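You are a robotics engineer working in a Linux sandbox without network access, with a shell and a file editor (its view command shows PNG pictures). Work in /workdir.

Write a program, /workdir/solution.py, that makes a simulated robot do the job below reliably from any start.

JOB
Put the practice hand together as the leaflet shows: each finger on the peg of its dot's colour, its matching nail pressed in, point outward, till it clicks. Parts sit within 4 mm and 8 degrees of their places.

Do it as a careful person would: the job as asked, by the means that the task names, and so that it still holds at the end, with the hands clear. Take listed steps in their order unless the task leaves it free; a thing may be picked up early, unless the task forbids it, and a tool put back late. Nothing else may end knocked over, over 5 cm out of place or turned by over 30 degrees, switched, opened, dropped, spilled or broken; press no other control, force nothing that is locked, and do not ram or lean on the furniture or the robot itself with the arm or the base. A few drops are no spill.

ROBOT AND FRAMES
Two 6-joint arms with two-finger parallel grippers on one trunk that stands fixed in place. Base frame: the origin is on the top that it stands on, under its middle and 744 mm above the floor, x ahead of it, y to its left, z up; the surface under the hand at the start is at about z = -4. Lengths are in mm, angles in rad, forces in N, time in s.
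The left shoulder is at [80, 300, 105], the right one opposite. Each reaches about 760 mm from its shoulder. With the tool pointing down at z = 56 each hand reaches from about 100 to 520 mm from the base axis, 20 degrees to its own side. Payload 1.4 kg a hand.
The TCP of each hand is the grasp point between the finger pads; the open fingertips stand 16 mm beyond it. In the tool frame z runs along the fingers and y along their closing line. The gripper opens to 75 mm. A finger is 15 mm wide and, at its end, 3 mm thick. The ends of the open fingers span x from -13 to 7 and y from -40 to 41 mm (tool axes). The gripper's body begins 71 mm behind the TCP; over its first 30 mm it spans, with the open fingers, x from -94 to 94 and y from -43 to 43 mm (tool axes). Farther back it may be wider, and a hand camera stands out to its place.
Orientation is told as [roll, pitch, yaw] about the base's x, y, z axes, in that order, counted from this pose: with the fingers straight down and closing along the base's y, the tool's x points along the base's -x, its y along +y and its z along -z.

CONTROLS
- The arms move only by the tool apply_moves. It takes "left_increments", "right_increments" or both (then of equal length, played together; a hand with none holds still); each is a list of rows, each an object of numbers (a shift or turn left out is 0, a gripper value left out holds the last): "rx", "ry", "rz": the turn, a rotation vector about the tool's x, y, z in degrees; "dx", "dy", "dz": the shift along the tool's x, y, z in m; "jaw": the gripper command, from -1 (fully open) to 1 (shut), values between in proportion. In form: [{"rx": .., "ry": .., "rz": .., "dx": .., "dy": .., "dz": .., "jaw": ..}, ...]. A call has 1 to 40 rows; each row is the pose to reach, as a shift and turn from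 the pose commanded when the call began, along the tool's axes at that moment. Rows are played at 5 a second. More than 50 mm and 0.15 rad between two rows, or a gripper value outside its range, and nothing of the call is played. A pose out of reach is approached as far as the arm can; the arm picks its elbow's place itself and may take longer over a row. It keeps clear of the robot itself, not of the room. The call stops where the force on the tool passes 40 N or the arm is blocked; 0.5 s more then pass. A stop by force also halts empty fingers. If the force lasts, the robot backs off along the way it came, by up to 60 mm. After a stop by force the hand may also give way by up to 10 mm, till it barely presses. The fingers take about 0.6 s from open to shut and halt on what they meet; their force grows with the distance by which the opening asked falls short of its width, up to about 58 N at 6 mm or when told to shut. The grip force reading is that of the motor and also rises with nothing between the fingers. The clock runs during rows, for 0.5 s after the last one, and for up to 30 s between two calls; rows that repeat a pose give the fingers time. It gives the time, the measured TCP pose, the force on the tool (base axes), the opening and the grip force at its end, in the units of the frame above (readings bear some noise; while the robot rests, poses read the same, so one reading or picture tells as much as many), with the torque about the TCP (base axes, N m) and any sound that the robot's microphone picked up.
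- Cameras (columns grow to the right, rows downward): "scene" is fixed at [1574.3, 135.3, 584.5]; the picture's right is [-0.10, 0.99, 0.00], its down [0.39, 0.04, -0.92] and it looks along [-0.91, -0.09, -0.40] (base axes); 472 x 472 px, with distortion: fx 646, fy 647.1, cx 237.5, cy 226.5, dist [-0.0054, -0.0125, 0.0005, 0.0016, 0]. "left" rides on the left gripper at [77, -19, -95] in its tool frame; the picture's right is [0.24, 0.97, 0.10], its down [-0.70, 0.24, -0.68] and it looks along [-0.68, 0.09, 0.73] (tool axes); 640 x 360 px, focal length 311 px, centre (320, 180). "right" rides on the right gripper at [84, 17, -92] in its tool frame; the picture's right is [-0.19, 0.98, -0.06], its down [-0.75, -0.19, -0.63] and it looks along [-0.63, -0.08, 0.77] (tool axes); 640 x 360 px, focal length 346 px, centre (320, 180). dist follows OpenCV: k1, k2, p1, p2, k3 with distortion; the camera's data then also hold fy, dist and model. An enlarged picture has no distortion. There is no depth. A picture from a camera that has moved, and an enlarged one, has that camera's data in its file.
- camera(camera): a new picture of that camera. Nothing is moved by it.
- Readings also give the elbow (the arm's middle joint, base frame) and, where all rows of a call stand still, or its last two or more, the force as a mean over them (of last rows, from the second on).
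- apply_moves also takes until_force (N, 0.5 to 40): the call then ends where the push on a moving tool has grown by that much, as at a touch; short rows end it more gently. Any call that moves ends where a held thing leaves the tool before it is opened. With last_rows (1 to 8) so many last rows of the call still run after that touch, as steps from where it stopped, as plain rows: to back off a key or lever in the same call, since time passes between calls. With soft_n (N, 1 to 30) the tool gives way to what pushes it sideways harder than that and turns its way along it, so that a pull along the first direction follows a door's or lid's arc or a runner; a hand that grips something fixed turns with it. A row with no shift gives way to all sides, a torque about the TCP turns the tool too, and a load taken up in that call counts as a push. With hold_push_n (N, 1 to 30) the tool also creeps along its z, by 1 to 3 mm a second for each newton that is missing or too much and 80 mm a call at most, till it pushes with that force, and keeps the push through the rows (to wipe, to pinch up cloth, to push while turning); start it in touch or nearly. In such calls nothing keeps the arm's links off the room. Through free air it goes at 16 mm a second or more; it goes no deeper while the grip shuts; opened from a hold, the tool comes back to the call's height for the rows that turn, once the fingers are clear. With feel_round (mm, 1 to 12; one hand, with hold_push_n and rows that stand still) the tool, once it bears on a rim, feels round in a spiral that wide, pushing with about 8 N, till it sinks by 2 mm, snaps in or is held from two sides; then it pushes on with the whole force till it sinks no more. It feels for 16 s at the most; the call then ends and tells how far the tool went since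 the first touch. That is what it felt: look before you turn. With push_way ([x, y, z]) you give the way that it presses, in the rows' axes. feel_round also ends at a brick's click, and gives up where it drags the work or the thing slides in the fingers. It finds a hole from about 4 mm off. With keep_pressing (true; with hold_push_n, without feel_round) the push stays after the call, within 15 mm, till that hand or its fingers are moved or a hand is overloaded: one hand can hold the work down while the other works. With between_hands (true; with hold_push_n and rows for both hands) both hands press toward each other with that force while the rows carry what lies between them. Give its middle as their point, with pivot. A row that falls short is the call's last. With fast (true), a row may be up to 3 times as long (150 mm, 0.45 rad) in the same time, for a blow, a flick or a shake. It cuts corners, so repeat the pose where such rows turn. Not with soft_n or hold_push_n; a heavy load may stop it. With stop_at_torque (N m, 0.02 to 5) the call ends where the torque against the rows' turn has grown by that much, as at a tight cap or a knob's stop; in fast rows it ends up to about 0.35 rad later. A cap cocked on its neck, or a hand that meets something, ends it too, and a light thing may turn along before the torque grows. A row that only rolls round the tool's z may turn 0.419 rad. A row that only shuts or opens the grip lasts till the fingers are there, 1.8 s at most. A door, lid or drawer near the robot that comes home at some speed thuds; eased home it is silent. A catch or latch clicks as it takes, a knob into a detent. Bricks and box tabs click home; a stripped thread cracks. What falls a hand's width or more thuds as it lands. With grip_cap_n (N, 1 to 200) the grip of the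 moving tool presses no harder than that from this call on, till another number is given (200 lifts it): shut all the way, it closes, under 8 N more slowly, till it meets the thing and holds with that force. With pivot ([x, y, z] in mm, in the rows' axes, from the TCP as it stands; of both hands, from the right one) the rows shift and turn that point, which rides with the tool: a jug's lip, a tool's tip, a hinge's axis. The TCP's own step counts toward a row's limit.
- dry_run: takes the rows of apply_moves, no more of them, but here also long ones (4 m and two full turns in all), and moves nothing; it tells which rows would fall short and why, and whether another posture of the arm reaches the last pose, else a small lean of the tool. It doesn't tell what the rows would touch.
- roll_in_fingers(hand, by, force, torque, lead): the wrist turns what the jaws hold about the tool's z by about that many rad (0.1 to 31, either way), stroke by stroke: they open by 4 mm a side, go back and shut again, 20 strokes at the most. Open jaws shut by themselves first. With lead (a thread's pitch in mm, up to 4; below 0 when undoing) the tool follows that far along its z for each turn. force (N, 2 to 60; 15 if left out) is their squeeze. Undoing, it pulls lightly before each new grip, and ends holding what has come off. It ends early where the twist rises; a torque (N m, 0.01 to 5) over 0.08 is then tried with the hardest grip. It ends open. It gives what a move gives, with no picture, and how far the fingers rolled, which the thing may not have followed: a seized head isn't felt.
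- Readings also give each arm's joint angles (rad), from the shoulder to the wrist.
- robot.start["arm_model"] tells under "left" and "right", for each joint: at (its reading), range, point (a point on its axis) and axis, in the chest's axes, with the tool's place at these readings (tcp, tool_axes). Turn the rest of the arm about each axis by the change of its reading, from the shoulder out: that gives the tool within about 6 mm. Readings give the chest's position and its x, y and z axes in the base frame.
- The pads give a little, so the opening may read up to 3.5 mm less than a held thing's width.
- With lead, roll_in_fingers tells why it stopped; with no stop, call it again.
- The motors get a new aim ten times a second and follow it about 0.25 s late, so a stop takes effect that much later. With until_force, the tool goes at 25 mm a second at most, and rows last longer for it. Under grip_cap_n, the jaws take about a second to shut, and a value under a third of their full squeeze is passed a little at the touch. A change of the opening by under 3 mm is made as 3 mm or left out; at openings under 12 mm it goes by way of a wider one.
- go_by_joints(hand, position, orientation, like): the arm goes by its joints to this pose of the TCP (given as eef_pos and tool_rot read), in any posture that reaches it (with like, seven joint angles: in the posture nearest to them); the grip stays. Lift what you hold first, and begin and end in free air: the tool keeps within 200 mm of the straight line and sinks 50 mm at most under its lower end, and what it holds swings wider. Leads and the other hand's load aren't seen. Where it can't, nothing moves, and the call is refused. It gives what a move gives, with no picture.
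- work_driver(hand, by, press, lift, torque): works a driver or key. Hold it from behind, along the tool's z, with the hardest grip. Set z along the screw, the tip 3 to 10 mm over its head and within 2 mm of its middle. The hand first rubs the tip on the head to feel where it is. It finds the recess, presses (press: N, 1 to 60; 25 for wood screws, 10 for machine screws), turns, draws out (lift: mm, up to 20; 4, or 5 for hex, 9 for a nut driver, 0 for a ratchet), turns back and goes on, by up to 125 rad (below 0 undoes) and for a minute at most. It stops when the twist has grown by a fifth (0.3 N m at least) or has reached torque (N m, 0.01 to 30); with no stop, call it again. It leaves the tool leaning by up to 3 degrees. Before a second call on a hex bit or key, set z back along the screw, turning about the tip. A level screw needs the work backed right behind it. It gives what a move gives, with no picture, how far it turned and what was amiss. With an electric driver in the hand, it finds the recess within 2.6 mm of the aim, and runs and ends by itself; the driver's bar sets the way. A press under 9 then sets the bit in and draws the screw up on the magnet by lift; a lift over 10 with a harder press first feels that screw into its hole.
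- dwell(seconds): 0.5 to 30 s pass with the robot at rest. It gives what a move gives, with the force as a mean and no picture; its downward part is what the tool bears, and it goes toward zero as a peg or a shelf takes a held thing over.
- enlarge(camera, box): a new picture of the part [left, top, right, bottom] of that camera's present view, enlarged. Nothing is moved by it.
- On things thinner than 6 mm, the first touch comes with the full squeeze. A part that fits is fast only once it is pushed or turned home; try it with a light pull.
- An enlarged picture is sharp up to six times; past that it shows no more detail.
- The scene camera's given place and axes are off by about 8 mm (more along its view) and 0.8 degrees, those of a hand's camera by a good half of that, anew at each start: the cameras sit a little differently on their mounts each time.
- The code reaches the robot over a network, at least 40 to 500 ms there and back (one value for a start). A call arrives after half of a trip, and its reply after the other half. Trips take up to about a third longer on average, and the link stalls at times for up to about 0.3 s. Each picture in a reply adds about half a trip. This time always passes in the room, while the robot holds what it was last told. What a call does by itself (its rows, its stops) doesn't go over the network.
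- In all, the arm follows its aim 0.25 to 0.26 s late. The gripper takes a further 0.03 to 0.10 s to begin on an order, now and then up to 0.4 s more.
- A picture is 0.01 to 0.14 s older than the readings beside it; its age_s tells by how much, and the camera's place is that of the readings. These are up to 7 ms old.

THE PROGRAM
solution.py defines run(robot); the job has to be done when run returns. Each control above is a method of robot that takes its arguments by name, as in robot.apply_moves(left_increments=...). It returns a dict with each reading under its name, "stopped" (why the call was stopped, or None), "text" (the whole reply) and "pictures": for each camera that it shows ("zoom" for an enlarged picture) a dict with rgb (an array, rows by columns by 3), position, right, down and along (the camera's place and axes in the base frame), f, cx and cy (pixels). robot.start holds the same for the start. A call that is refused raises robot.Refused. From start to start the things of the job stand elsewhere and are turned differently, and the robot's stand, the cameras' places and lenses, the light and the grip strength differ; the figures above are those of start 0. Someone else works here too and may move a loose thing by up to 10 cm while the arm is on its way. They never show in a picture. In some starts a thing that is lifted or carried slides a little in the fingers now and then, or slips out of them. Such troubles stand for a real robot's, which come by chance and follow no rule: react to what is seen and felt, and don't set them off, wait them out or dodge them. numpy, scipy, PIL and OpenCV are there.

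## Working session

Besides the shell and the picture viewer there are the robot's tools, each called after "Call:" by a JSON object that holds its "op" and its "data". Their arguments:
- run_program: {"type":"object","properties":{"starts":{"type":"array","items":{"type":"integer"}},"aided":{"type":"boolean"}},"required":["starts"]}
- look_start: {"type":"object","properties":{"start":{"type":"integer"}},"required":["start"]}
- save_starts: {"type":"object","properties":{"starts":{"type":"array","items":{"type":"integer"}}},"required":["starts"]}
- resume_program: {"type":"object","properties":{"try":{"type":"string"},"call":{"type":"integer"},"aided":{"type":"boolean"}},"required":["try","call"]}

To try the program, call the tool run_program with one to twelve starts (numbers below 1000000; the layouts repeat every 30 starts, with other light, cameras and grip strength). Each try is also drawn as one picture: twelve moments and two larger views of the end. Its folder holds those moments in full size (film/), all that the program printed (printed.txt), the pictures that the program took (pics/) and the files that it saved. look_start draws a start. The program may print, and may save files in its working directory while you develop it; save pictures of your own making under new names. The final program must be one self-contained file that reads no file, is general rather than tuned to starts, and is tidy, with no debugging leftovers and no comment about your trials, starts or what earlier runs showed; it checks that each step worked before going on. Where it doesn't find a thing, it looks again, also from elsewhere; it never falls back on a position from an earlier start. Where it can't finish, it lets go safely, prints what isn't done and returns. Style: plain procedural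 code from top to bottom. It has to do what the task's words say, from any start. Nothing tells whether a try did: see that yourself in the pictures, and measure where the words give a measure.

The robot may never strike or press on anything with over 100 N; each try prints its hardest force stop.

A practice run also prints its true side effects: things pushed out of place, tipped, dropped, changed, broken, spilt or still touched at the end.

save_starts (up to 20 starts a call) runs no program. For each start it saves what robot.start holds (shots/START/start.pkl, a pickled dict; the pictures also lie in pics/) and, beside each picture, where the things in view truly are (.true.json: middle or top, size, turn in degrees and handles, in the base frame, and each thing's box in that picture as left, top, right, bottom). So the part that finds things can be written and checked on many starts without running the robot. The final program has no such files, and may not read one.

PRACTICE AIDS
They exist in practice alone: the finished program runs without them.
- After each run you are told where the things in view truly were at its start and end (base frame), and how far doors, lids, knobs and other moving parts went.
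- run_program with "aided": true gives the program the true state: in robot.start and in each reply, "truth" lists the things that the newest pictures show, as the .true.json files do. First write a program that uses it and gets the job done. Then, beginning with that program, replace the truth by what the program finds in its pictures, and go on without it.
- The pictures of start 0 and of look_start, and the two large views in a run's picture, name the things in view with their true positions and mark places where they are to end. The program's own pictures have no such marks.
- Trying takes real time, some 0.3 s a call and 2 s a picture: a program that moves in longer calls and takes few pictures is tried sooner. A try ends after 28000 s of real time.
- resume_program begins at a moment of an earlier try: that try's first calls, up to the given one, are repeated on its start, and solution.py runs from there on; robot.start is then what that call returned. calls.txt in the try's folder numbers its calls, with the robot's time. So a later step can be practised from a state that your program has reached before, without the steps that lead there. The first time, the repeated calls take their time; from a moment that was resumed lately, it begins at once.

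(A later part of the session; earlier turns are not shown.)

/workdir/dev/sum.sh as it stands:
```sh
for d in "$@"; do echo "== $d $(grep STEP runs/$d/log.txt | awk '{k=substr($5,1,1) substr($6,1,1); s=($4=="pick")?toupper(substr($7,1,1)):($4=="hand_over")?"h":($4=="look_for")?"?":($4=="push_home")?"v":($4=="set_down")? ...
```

Call:
{"op": "resume_program", "data": {"try": "047_start233", "call": 855, "aided": true}}

```text
start 233: the program ran to its end; ended at 2121 s after 497 calls; force stops 0; side effects: none; picture: runs/048_start233/film.png
truly, at the start (base frame, mm): practice hand board middle [264.0, 108.0, 16.0], turned -95.0 degrees; practice thumb middle [3.0, 111.0, 0.0], turned -177.0 degrees; practice index finger middle [190.0, 360.0, 0.0], turned -170.0 degrees; practice middle finger middle [258.0, 278.0, 0.0], turned -21.0 degrees; practice ring finger middle [196.0, 500.0, 0.0], turned 68.0 degrees; practice little finger middle [87.0, 59.0, 0.0], turned -2.0 degrees; red false nail middle [320.0, -87.0, 8.0], turned -74.0 degrees; yellow false nail middle [387.0, -68.0, 8.0], turned -74.0 degrees; teal false nail middle [253.0, -105.0, 8.0], turned -74.0 degrees; blue false nail middle [366.0, -121.0, 8.0], turned -74.0 degrees; purple false nail middle [299.0, -140.0, 8.0], turned -74.0 degrees; nail holder middle [330.0, -107.0, -1.0], turned -74.0 degrees; leaflet middle [556.0, 91.0, 113.0], turned -88.0 degrees
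truly, at the end (base frame, mm): practice hand board middle [264.0, 108.0, 16.0], turned -95.0 degrees; practice thumb middle [282.0, 48.0, 12.0], turned -43.0 degrees; practice index finger middle [228.0, 81.0, 12.0], turned -77.0 degrees; practice middle finger middle [219.0, 111.0, 12.0], turned -90.0 degrees; practice ring finger middle [228.0, 141.0, 12.0], turned -104.0 degrees; practice little finger middle [250.0, 167.0, 12.0], turned -120.0 degrees; red false nail middle [263.0, 28.0, 13.0], turned -44.0 degrees; yellow false nail middle [192.0, 72.0, 13.0], turned -76.0 degrees; teal false nail middle [176.0, 111.0, 13.0], turned -90.0 degrees; blue false nail middle [190.0, 151.0, 13.0], turned -103.0 degrees; purple false nail middle [224.0, 182.0, 13.0], turned -119.0 degrees; nail holder middle [330.0, -105.0, -1.0], turned -75.0 degrees
10 done 497 calls 844 s
```

```bash
cd /workdir && N=60 W=110 bash dev/sum.sh 048_start233 | cut -c1-200; cat dev/verify.py | head -50; cat dev/mk.py
```

```text
== 048_start233 ? yn:R?d?Rhhi pn:L?LRh_LL?Lhhi rn:R?Rhhi [0:II
 17 1308.9 PRINT the yellow nail is not where it was
 174 1584.1 PRINT DROPPED purple nail [-14. 5. -15.]
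 192 1622.8 PRINT the purple nail lies otherwise than it seemed
 249 1728.0 PRINT the purple nail lies otherwise than it seemed
 259 1742.2 PRINT the purple nail is not where it was
 379 1929.9 PRINT DROPPED red nail [-5. -2. 0.]
# true end poses (board, thumb, index, middle, ring, little, then their nails: x y z yaw) against the seats
import sys,numpy as np
sys.path.insert(0,'/workdir/dev'); import mk; S=mk.load()
C=['red','yellow','teal','blue','purple']
def mid(n): s=S.skin_of(n); return (s.min(0)+s.max(0))/2
for line in sys.stdin:
    if not line.strip(): continue
    k,rest=line.split(':'); P=np.array([[float(v) for v in p.split()] if p.strip()!='-' else [np.nan]*4 for p in rest.split(',')])
    B=S.at(*P[0,:3],np.radians(P[0,3])); loc=S.moved(np.linalg.inv(B),P[1:,:3]); want=[];yaw=[]
    for kind in('finger','nail'):
        for c in C:
            T=S.seat_of(c+' finger')[1]; T=T@S.seat_of(c+' nail')[1] if kind=='nail' else T
            want.append(S.moved(T,mid(c+' '+kind))-[0,0,26.5]); yaw.append(S.PEG[c][2])
    want=np.array(want); ok=~np.isnan(loc[:,0]); s=(loc[ok,:2]*want[ok,:2]).sum()/(want[ok,:2]**2).sum()
    e=loc-s*want; a=(P[1:,3]-P[0,3]-yaw+180)%360-180
    print(k,'parts',ok.sum(),'size %.2f'%s,'worst %.1f mm'%np.nanmax(np.linalg.norm(e,axis=1)),'dz %.1f..%.1f'%(np.nanmin(e[:,2]),np.nanmax(e[:,2])),'worst turn %.0f deg'%np.nanmax(abs(a)))
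import sys, glob
def source(tail=()):
    parts=[open(f).read().strip('\n') for f in sorted(glob.glob('/workdir/dev/core/*.py'))+['/workdir/dev/'+t for t in tail]]
    return '\n\n\n'.join(parts)+'\n'
def load(tail=()):
    import types
    open('/tmp/sol.py','w').write(source(tail))
    m=types.ModuleType('sol'); exec(compile(source(tail),'/tmp/sol.py','exec'),m.__dict__); return m
if __name__=='__main__':
    open('/workdir/solution.py','w').write(source(sys.argv[1:]))
```

View /workdir/runs/048_start233/film.png

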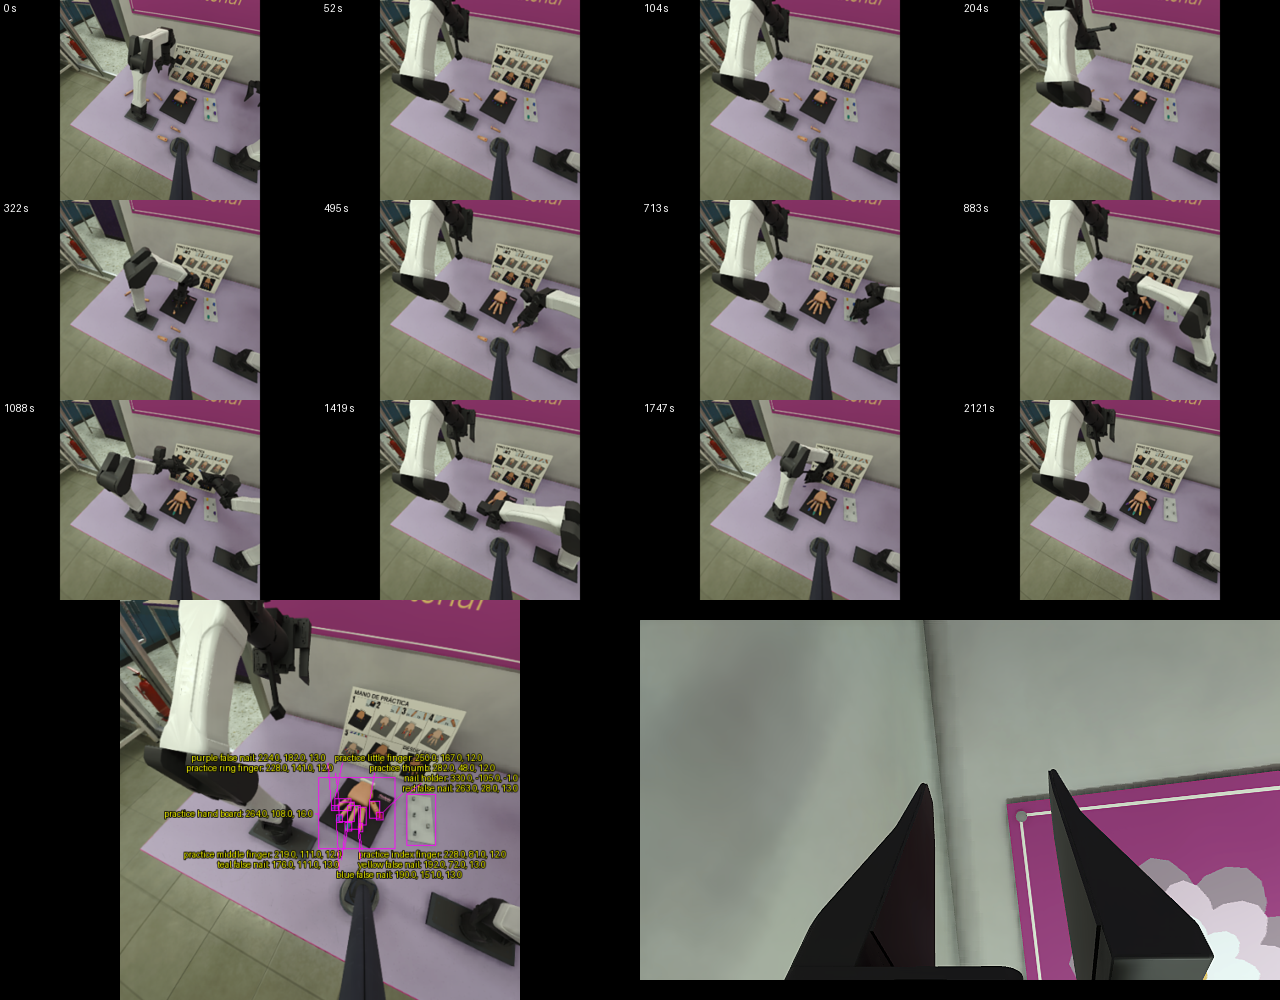

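```bash
cd /workdir && cp -r dev/core dev/core_v13 && python3 dev/mk.py && cp solution.py dev/final_v13.py && python3 -m py_compile solution.py && wc -l solution.py && awk 'length>120' solution.py | wc -l && grep -n -i -E "truth|open\(|pickle|debug|trial|start [0-9]" solution.py | head; echo "233: 264 108 16 -95,282 48 12 -43,228 81 12 -77,219 111 12 -90,228 141 12 -104,250 167 12 -120,263 28 13 -44,192 72 13 -76,176 111 13 -90,190 151 13 -103,224 182 13 -119" | python3 dev/verify.py; sed -n 1,420p solution.py
```

```text
1921 solution.py
0
233 parts 10 size 0.96 worst 1.0 mm dz -0.2..-0.1 worst turn 1 deg
"""Put the practice hand together: five fingers on their pegs, then five nails into the tips.

The hand cameras find the things by their colours and measure them by their outlines. One Kalman
filter holds where the things lie, how large they are and how far the arms' readings are off, so
the arms are steered in true places. The world frame is the base frame with z = 0 on the table.
"""
import functools
import itertools
import re

import cv2
import numpy as np
from scipy.spatial import ConvexHull
from scipy.spatial.distance import cdist
from scipy.spatial.transform import Rotation

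HANDS = ('left', 'right')
COLOURS = ('teal', 'blue', 'yellow', 'purple', 'red')  # in the order of the leaflet's steps
UP = np.array([0.0, 0.0, 1.0])
DOWN = np.diag([-1.0, 1.0, -1.0, 1.0])  # the tool pointing straight down

ARMS = {}  # hand -> its geometry, its last command and its last readings
THINGS = {}  # name -> what carries it, and its pose on that
BELIEF = {}  # the filter: mean 'x', covariance 'cov', and each unknown's 'slot' in them
MISSING = {}  # the things that have to be looked for, and how often that was done in vain
DONE = set()  # the parts that sit in their seats
STANDS = []  # the poses of the holder's stands that have been emptied
TRIED = []  # the poses that the hands have gone for with the present part
SOUNDS = []  # what has been heard
CHANCE = np.random.default_rng(0)


# ---------------------------------------------------------------- geometry

def pose(rotation, position):
    T = np.eye(4)
    T[:3, :3], T[:3, 3] = rotation, position
    return T


def twist(d):
    """The pose given by a shift and a rotation vector."""
    return pose(cv2.Rodrigues(np.array(d[3:], float))[0], d[:3])


def untwist(T):
    return np.r_[T[:3, 3], Rotation.from_matrix(T[:3, :3]).as_rotvec()]


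def how_far(A, B):
    """The distance and the angle between two poses."""
    return np.linalg.norm(untwist(np.linalg.solve(A, B)).reshape(2, 3), axis=1)


def at(x=0.0, y=0.0, z=0.0, yaw=0.0):
    return twist([x, y, z, 0, 0, yaw])


def turn(axis, angle):
    return twist(np.eye(6)[3 + axis] * angle)


def scaled(factor):
    return np.diag([factor, factor, factor, 1.0])


def rigid(T):
    """The pose without its scale."""
    return T @ scaled(1 / np.linalg.norm(T[:3, 0]))


def moved(T, points):
    return np.asarray(points, float) @ T[:3, :3].T + T[:3, 3]


def heading(T):
    return np.arctan2(-T[0, 1], T[1, 1])


def unit(v):
    return v / np.linalg.norm(v)


def other_hand(hand):
    return HANDS[hand == HANDS[0]]


# ---------------------------------------------------------------- the kit's shapes, at size 1
# A finger's origin is the mouth of its socket, a nail's the end of its tab; both point along -y.

PAINT = {'table': (170, 145, 185), 'black': (45, 45, 48), 'jaw': (40, 40, 42),
         'skin': (210, 150, 110), 'slot': (80, 41, 27), 'grey': (185, 185, 185),
         'dim': (125, 122, 122), 'white': (220, 215, 210), 'red': (190, 25, 30), 'yellow': (220, 175, 25),
         'teal': (25, 150, 135), 'blue': (35, 70, 190), 'purple': (95, 35, 160)}
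PAINTS = list(PAINT)
FINGER = {'teal': (95.5, 9.82, 51.1), 'blue': (88.5, 9.39, 47.6), 'yellow': (83.5, 9.6, 45.1),
          'purple': (69.5, 8.54, 37.8), 'red': (65.5, 11.22, 35.7)}  # length, half width, knuckle
NAIL = {'teal': 7.5, 'blue': 7.16, 'yellow': 7.35, 'purple': 6.51, 'red': 8.56}  # half width
PEG = {'teal': (-2.13, -11.95, 5), 'blue': (-26.66, -8.91, -9), 'yellow': (22.37, -6.74, 19),
       'purple': (-50.27, -0.57, -25), 'red': (44.26, 36.66, 52)}  # x, y, degrees on the board
PLATE_TOP, PEG_HEIGHT, STAND_FLOOR = 12.0, 11.05, 13.3
SOCKET_FROM_ROOT, SLOT_FROM_TIP, NAIL_BED, TAB_LENGTH = 12.6, 10.5, 12.0, 5.0
FINGER_TOP = 20.9
TIP_SHARE = 0.83  # of a finger's width, what is left under its nail
FINGER_SECTION = [(.452, 0), (.787, .1), (.956, .248), (1, .555), (.943, .768), (.785, .902), (.427, 1)]
NAIL_SECTION = [(.666, 0), (.958, .222), (1, .592), (.937, .774), (.666, .941), (.235, 1)]
NAIL_RINGS = [(8, .52, 5.18, 7.98), (6.3, .839, 5, 8.68), (2.3, 1, 5, 9.08), (-7.7, 1, 5, 9.1),
              (-14.75, .823, 4.9, 8.56), (-19.8, .522, 5.08, 7.75), (-21.8, .252, 5.34, 7.07)]
PALM = [(-44.5, 14.6, 14.8), (-55.2, 21.2, 18.5), (-56.2, 48.8, 18.6), (-40.4, 101.4, 16.8),
        (8.1, 99.8, 15.2), (28.6, 67.3, 21.6), (26.4, 14.7, 15.2), (-48.3, 14.6, 25.5),
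        (-55.9, 21.7, 27.6), (-56.4, 38, 31.1), (-54.8, 61.4, 33.4), (-47.5, 78.6, 37.2),
        (-40.1, 101.4, 36), (11.3, 102.6, 36.4), (26.5, 67.5, 37.3), (28.1, 40.1, 31.9),
        (26.8, 20, 30.4), (30.3, 14.7, 26.1), (-12.8, 14.7, 30.8), (-44.5, 18.6, 33.7),
        (17.5, 17.4, 32.8), (-11.7, 22.9, 36.7), (-48.3, 49.1, 39.4), (14.6, 50.2, 39.9),
        (-12, 60, 44.3), (-31.8, 102.2, 46.2), (1.2, 99.5, 47.9)]
STEP_PANEL = np.array([(-174, 200), (-105, 190), (-125, 134), (-196, 146)])
PANELS = [('black', [(80, 16), (172, 16), (172, 105), (80, 105)]), ('black', STEP_PANEL),
          ('black', [(-58.6, 109), (38.4, 95.5), (9.4, 17), (-89.6, 36)])]  # x, z on the leaflet's face
PANELS += [('dim', STEP_PANEL + shift) for shift in ((100, 0), (201, 0), (302, 0), (-5, -113))]
# Cuts through a jaw: z; back x, front x and y of its inner face; the same of its outer face.
JAW = [(16.3, -5, 3.7, .56, -5, 5.64, 2.19), (14.72, -5.7, 6.01, -.06, -6, 6.11, 3),
       (-11.77, -29.11, 11, .75, -25, 6.18, 7.68), (-26.96, -42.97, 8.2, 1.9, -36, 6.52, 13.7),
       (-53.87, -67.89, 10.77, 3.43, -55, 6.27, 25.18), (-66, -78, -20, 4.8, -75, -1.6, 29.8)]
JAW_TIP = 16.3


def solid(corners, paint, trust=0.0, lead=0.0):
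    """A convex piece. Its outline weighs `trust` in a fit; it shows through `lead` mm of cover."""
    corners = np.asarray(corners, float)
    faces = np.unique(ConvexHull(corners).equations.round(5), axis=0)
    return dict(corners=corners, faces=faces, paint=PAINTS.index(paint), trust=trust, lead=lead)


def block(*levels):
    """The corners of stacked rectangles, each given as half width, half length and height."""
    return np.array([(i * x, j * y, z) for x, y, z in levels for i in (-1, 1) for j in (-1, 1)])


def rounded_block(x, y, low, high, radius):
    ways = np.array([unit(np.array(w)) for w in itertools.product((0, 1), repeat=3) if any(w)])
    corner = np.array([x, y, (high - low) / 2]) - radius + radius * ways
    return np.vstack([corner * s for s in itertools.product((-1, 1), repeat=3)]) + [0, 0, (low + high) / 2]


def rings(section, half_width, rows):
    """Cuts through a part, each given as y, share of the width, and lowest and highest z."""
    x, t = np.vstack([section, np.array(section) * [-1, 1]]).T
    return [np.c_[x * share * half_width, x * 0 + y, low + t * (high - low)] for y, share, low, high in rows]


def seat_of(name):
    """The thing that takes this finger or nail, and the part's pose on it."""
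    colour, kind = name.split()
    if kind == 'finger':
        x, y, degrees = PEG[colour]
        return 'board', at(x, y, PLATE_TOP, np.radians(degrees))
    y = SOCKET_FROM_ROOT + SLOT_FROM_TIP - FINGER[colour][0]
    return colour + ' finger', at(0, y, NAIL_BED - TAB_LENGTH)


def on_leaflet(x, z):
    return np.array([x, z * np.tan(np.pi / 6) - 99, z])


def finger_shape(colour):
    length, half_width, knuckle = FINGER[colour]
    rows = [(0, .732, 2.12, 16.88), (3.53, .944, 0, 19.72), (11.54, 1, 0, 20.73), (26.13, .943, 0, 18.91),
            (knuckle - 4.94, .915, 0, 18), (knuckle, .963, 0, 18.6), (knuckle + 4.25, .886, 0, 17),
            (length - 21.3, .867, 0, 15.45), (length - 18.9, .847, 0, 12.05), (length - 5, .81, 0, 12.05),
            (length - 1.5, .64, 1.07, 11.08), (length, .378, 3.08, 9.06)]
    cuts = rings(FINGER_SECTION, half_width, [(SOCKET_FROM_ROOT - r[0],) + r[1:] for r in rows])
    a = np.arange(20) * np.pi / 10
    dot = [(4.18 * np.cos(t), SOCKET_FROM_ROOT - 11.5 + 4.18 * np.sin(t), z)
           for t in a for z in (FINGER_TOP - .63, FINGER_TOP)]
    slot = block((2.34, 4.84, 11.08), (2.34, 4.84, 11.1)) + [0, seat_of(colour + ' nail')[1][1, 3], 0]
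    pieces = [solid(np.vstack(pair), 'skin', .6) for pair in zip(cuts, cuts[1:])]
    pieces += [solid(dot, colour, 1, 2), solid(slot, 'slot', .6, 3)]
    rough = [np.vstack([cuts[k][[0, 2, 4, 6, 7, 9, 11, 13]] for k in part]) for part in ((0, 2, 7), (8, 9, 11))]
    return pieces, [solid(corners, 'skin') for corners in rough]


def shape_of(name):
    """A thing's pieces as the cameras see them, and as the arms keep clear of them."""
    colour, kind = name.split()[0], name.split()[-1]
    if kind == 'finger':
        return finger_shape(colour)
    if kind == 'nail':
        pieces = [solid(np.vstack(rings(NAIL_SECTION, NAIL[colour], NAIL_RINGS)), colour, 1),
                  solid(block((1.4, 3.9, 0), (2, 4.5, 1.2), (2, 4.5, TAB_LENGTH)), 'white', .5)]
        rough = rings([(1, 0), (1, 1)], NAIL[colour], NAIL_RINGS[::2])
        return pieces, [solid(np.vstack(rough), colour), pieces[1]]
    if kind == 'board':
        peg = block((3.04, 8.04, 0), (3.04, 8.04, 9), (1.86, 6.86, PEG_HEIGHT))
        pegs = [solid(moved(seat_of(c + ' finger')[1], peg), c, 1) for c in COLOURS]
        palm = solid(PALM, 'skin', .1)
        pieces = [solid(rounded_block(103, 115, 2.1, PLATE_TOP, 2.85), 'black', .4),
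                  solid(rounded_block(32.2, 7.1, PLATE_TOP, 52.1, 5.7) + [-14.1, 106.2, 0], 'white', .1)]
        rough = [solid(block((103, 115, 0), (103, 115, PLATE_TOP)), 'black'),
                 solid(block((32, 7, 0), (32, 7, 52)) + [-14, 106, 0], 'white')]
        return pieces + pegs + [palm], rough + pegs + [palm]
    if kind == 'holder':
        plate = solid(rounded_block(45, 97.5, 0, 5.1, 1.3), 'grey', .3)
        return [plate], [solid(block((45, 97.5, 0), (45, 97.5, 5), (40, 84, 23)), 'grey')]
    tent = np.array([(x, y, z) for x in (-210, 210) for y, z in ((-99, 0), (54, 265), (96, 0))])
    panels = [solid([on_leaflet(x, z) - (0, d, 0) for x, z in corners for d in (0, .1)], paint, .1, 2)
              for paint, corners in PANELS]
    return [solid(tent, 'white', .05)] + panels, [solid(tent * [1.04, 1.08, 1.05], 'white')]


def jaw_cuts(opening):
    """The corners of the cuts through both jaws, in the tool frame: jaw, cut, corner, xyz."""
    cuts = np.array([[(a, y, z), (b, y, z), (c, w, z), (d, w, z)] for z, a, b, y, c, d, w in JAW])
    cuts = cuts + [0, opening / 2, 0]
    return np.array([cuts, cuts * [1, -1, 1]])


@functools.lru_cache(8)
def jaw_shape(opening):
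    return [solid(np.vstack(pair), 'jaw', 1.0 if pair[1][0, 2] > -60 else 0.0)
            for jaw in jaw_cuts(opening) for pair in zip(jaw, jaw[1:])]


# ---------------------------------------------------------------- the arms
# A posture is: azimuth, shoulder (from upright), elbow, wrist pitch, wrist side, roll.

USEFUL_RANGE = [-2.3, -0.58, 0.2, -2, -1.4, -3], [2.3, 2, 3, 2, 1.4, 3]  # elbow bent, hand over the table


def read_tool(reply, hand):
    rotation = Rotation.from_euler('xyz', reply[hand + '_tool_rot']).as_matrix()
    return pose(rotation, reply[hand + '_eef_pos']) @ DOWN


def describe_arm(start, hand):
    model = start['arm_model'][hand]
    lift = np.array([0, 0, start['chest position'][2]])
    point, axis = np.array(model['point']) + lift, np.array(model['axis'])
    tool = pose(np.array(model['tool_axes']).T, np.array(model['tcp']) + lift)
    wrist = point[6] + axis[6] * ((point[5] - point[6]) @ axis[6])
    arm = dict(foot=np.r_[point[0, :2], point[1, 2]], out=np.linalg.norm(point[1, :2] - point[0, :2]),
               lengths=np.linalg.norm([point[3] - point[1], point[4] - point[3], wrist - point[4]], axis=1),
               wrist=moved(np.linalg.inv(tool), wrist))
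    used = [0, 1, 3, 4, 5, 6]
    sense = np.sign([axis[0, 2], 1, 1, 1, axis[5] @ np.cross(wrist - point[4], axis[4]), -axis[6] @ tool[:3, 2]])
    room = np.array(model['range'])[used] - np.array(model['at'])[used, None]
    arm['range'] = np.clip(np.sort(posture(arm, tool)[:, None] + sense[:, None] * room).T, *USEFUL_RANGE).T
    picture = start['pictures'][hand]
    axes = Rotation.from_matrix(np.c_[picture['right'], picture['down'], picture['along']]).as_matrix()
    arm['mount'] = np.linalg.inv(read_tool(start, hand)) @ pose(axes, picture['position'])
    return dict(arm, lens=lens_of(picture))


def posture(arm, tool, stretch=False):
    """The posture in which the arm reads this tool pose. If it is too far: None, or the arm stretched."""
    wrist = moved(tool, arm['wrist']) - arm['foot']
    azimuth = np.arctan2(wrist[1], wrist[0])
    flat = at(yaw=-azimuth)[:3, :3]
    (r, _, z), (x, _, along) = flat @ wrist, (flat @ tool[:3, :3]).T
    upper, fore, neck = arm['lengths']
    side, slope = np.arcsin(np.clip(along[1], -1, 1)), np.pi - np.arctan2(along[0], -along[2])
    r, z = r - arm['out'] - neck * np.sin(slope), z - neck * np.cos(slope)
    chord = np.hypot(r, z)
    if stretch:
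        chord = np.clip(chord, abs(upper - fore) + 0.01, upper + fore - 0.01)
    if not abs(upper - fore) < chord < upper + fore:
        return None
    shoulder = np.arctan2(r, z) - np.arccos((upper ** 2 + chord ** 2 - fore ** 2) / (2 * upper * chord))
    elbow = np.pi - np.arccos((upper ** 2 + fore ** 2 - chord ** 2) / (2 * upper * fore))
    x = x @ (turn(1, slope) @ turn(0, -side))[:3, :3]
    return np.array([azimuth, shoulder, elbow, slope - shoulder - elbow, side, np.arctan2(-x[1], x[0])])


def skeleton(arm, q):
    """The tool pose of a posture, and a point on each joint's axis with that axis."""
    T = at(*arm['foot'], q[0])
    points, axes = [T[:3, 3]], [T[:3, 2]]
    T = T @ at(arm['out'])
    for angle, length in zip(q[1:4], arm['lengths']):
        points.append(T[:3, 3])
        axes.append(T[:3, 1])
        T = T @ twist([length * np.sin(angle), 0, length * np.cos(angle), 0, angle, 0])
    T = T @ turn(0, -q[4])
    tool = T @ at(yaw=-q[5]) @ at(*-arm['wrist'])
    return tool, np.array(points + [T[:3, 3]] * 2), np.array(axes + [-T[:3, 0], -T[:3, 2]])


def weight_torque(points, axes, place):
    """The torque on each joint, in N m, of one newton that pulls down at a place."""
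    lever = place - points
    return (lever[:, 0] * axes[:, 1] - lever[:, 1] * axes[:, 0]) / 1000


def true_skeleton(hand, q, x=None):
    """Where the arm truly is when it reads this posture."""
    arm, error = ARMS[hand], unknowns(hand, x)
    tool, points, axes = skeleton(arm, q)
    loads = ((1, 10, (points[1] + points[2]) / 2), (2, 10, (points[2] + points[3]) / 2),
             (3, 4, points[4]), (5, 8, moved(tool, (-35, 0, -100))))
    torque = sum(n * weight_torque(points, axes, place) * (np.arange(6) <= joint) for joint, n, place in loads)
    tool, points, axes = skeleton(arm, q + error[JOINTS] + np.repeat(FLEX + error[SAG], 3) * torque)
    stand = at(*arm['foot']) @ twist(error[BASE]) @ at(*-arm['foot'])
    return stand @ tool @ twist(error[WOBBLE]), moved(stand, points), axes


def outreach(arm, q):
    """How far the wrist is ahead of the arm's upright axis. Near or behind it, the arm would swing round."""
    return arm['out'] + arm['lengths'] @ np.sin(np.cumsum(q[1:4]))


def within_range(arm, q, spare):
    return q is not None and (q > arm['range'][:, 0] + spare).all() and (q < arm['range'][:, 1] - spare).all()


def reach(hand, tool, spare=0.04):
    """The posture that truly puts the tool at a pose, or None if the joints cannot take it."""
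    arm, guess = ARMS[hand], tool
    if np.linalg.norm(moved(tool, arm['wrist']) - arm['foot']) > arm['out'] + arm['lengths'].sum() + 25:
        return None
    for _ in range(3):
        q = posture(arm, guess, stretch=True)
        if not within_range(arm, q, -0.25):
            return None
        guess = tool @ np.linalg.inv(true_skeleton(hand, q)[0]) @ guess
    q = posture(arm, guess)
    return q if within_range(arm, q, spare) else None


# ---------------------------------------------------------------- what is believed

# An arm's unknown errors: joint zeros, stand, sag, camera bracket, and what is left in one posture.
JOINTS, BASE, SAG, LENS, WOBBLE = slice(0, 6), slice(6, 12), slice(12, 14), slice(14, 20), slice(20, 26)
FLEX = np.array([0.001, 0.014])  # rad per N m, of the large joints and of the wrist
WOBBLE_SPREAD = [.4, .4, .3, .002, .002, .0025]
ARM_SPREAD = ([.01, .012, .012, .045, .03, .04] + [10, 6, 8, .005, .017, .004] + [.0004, .003]
              + [4.5, 4.5, 6, .004, .004, .004] + WOBBLE_SPREAD)
PARTS = [colour + kind for kind in (' finger', ' nail') for colour in COLOURS]
NAMES = ['board', 'holder', 'leaflet'] + PARTS
SHAPES = {name: shape_of(name) for name in NAMES}


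def begin_belief():
    spreads = {'left': ARM_SPREAD, 'right': ARM_SPREAD, 'size': [.05, .05], **{name: [0] * 6 for name in NAMES}}
    ends = np.cumsum([len(s) for s in spreads.values()])
    BELIEF['slot'] = {key: np.arange(end - len(s), end) for (key, s), end in zip(spreads.items(), ends)}
    BELIEF['x'] = np.zeros(ends[-1])
    BELIEF['cov'] = np.diag(np.concatenate(list(spreads.values())) ** 2)
    BELIEF.update(floor=TALLEST, table=[], unseen=np.ones(len(SPOTS)))
    for record in (THINGS, DONE, STANDS, TRIED, SOUNDS):
        record.clear()
    MISSING.update(dict.fromkeys(NAMES, 0))


def unknowns(key, x=None):
    return (BELIEF['x'] if x is None else x)[BELIEF['slot'][key]]


def size_of(name, x=None):
    """The kit has one size, the leaflet another."""
    return 1 + unknowns('size', x)[int(name == 'leaflet')]


def restart(slot, spread):
    BELIEF['x'][slot] = BELIEF['cov'][slot] = BELIEF['cov'][:, slot] = 0
    BELIEF['cov'][slot, slot] = np.square(spread)


def put(name, parent, local, spread):
    """Believe that a thing has this pose on the table (parent None), on a thing or in a hand."""
    THINGS[name] = dict(parent=parent, local=local)
    restart(BELIEF['slot'][name], 0)
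    loosen(name, spread)


def loosen(name, spread):
    """Allow for shifts and turns of a thing: in the axes of the tool that holds it, or across, along and up."""
    slot, parent, local = BELIEF['slot'][name], THINGS[name]['parent'], THINGS[name]['local']
    axes = np.kron(np.eye(2), (local if parent in HANDS else at(yaw=-heading(local)) @ local)[:3, :3])
    BELIEF['cov'][np.ix_(slot, slot)] += axes.T * np.square(spread) @ axes


def local_pose(name, x=None):
    return THINGS[name]['local'] @ twist(unknowns(name, x))


def place_of(name, x=None):
    """The map from the shape of a hand or a thing to the world: its pose, with the kit's size."""
    if name in HANDS:
        return true_skeleton(name, ARMS[name]['q'], x)[0]
    parent = THINGS[name]['parent']
    T = place_of(parent, x) @ local_pose(name, x) if parent else local_pose(name, x)
    return T if parent in NAMES else T @ scaled(size_of(name, x))


def carriers(name):
    """The thing itself and all that carries it."""
    return [name] + carriers(THINGS[name]['parent']) if name in THINGS else [name] if name else []


def riders(name):
    """The thing itself and all that it carries."""
    return [other for other in THINGS if name in carriers(other)]


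# ---------------------------------------------------------------- measuring by outlines

def tones(rgb):
    """Two hues and a brightness, whose differences do not depend on the light."""
    r, g, b = np.moveaxis(np.log(np.asarray(rgb, np.float32) + 14), -1, 0)
    return np.stack([(r - b) * .707, (r + b - 2 * g) * .408, (r + g + b) * .2], -1)


TONE = tones(list(PAINT.values()))


def pixels(picture, points):
    """Where points of the camera's frame show in a picture."""
    return points[..., :2] / np.maximum(points[..., 2:], 1) * picture['f'] + picture['middle']


def rays(picture, uv):
```

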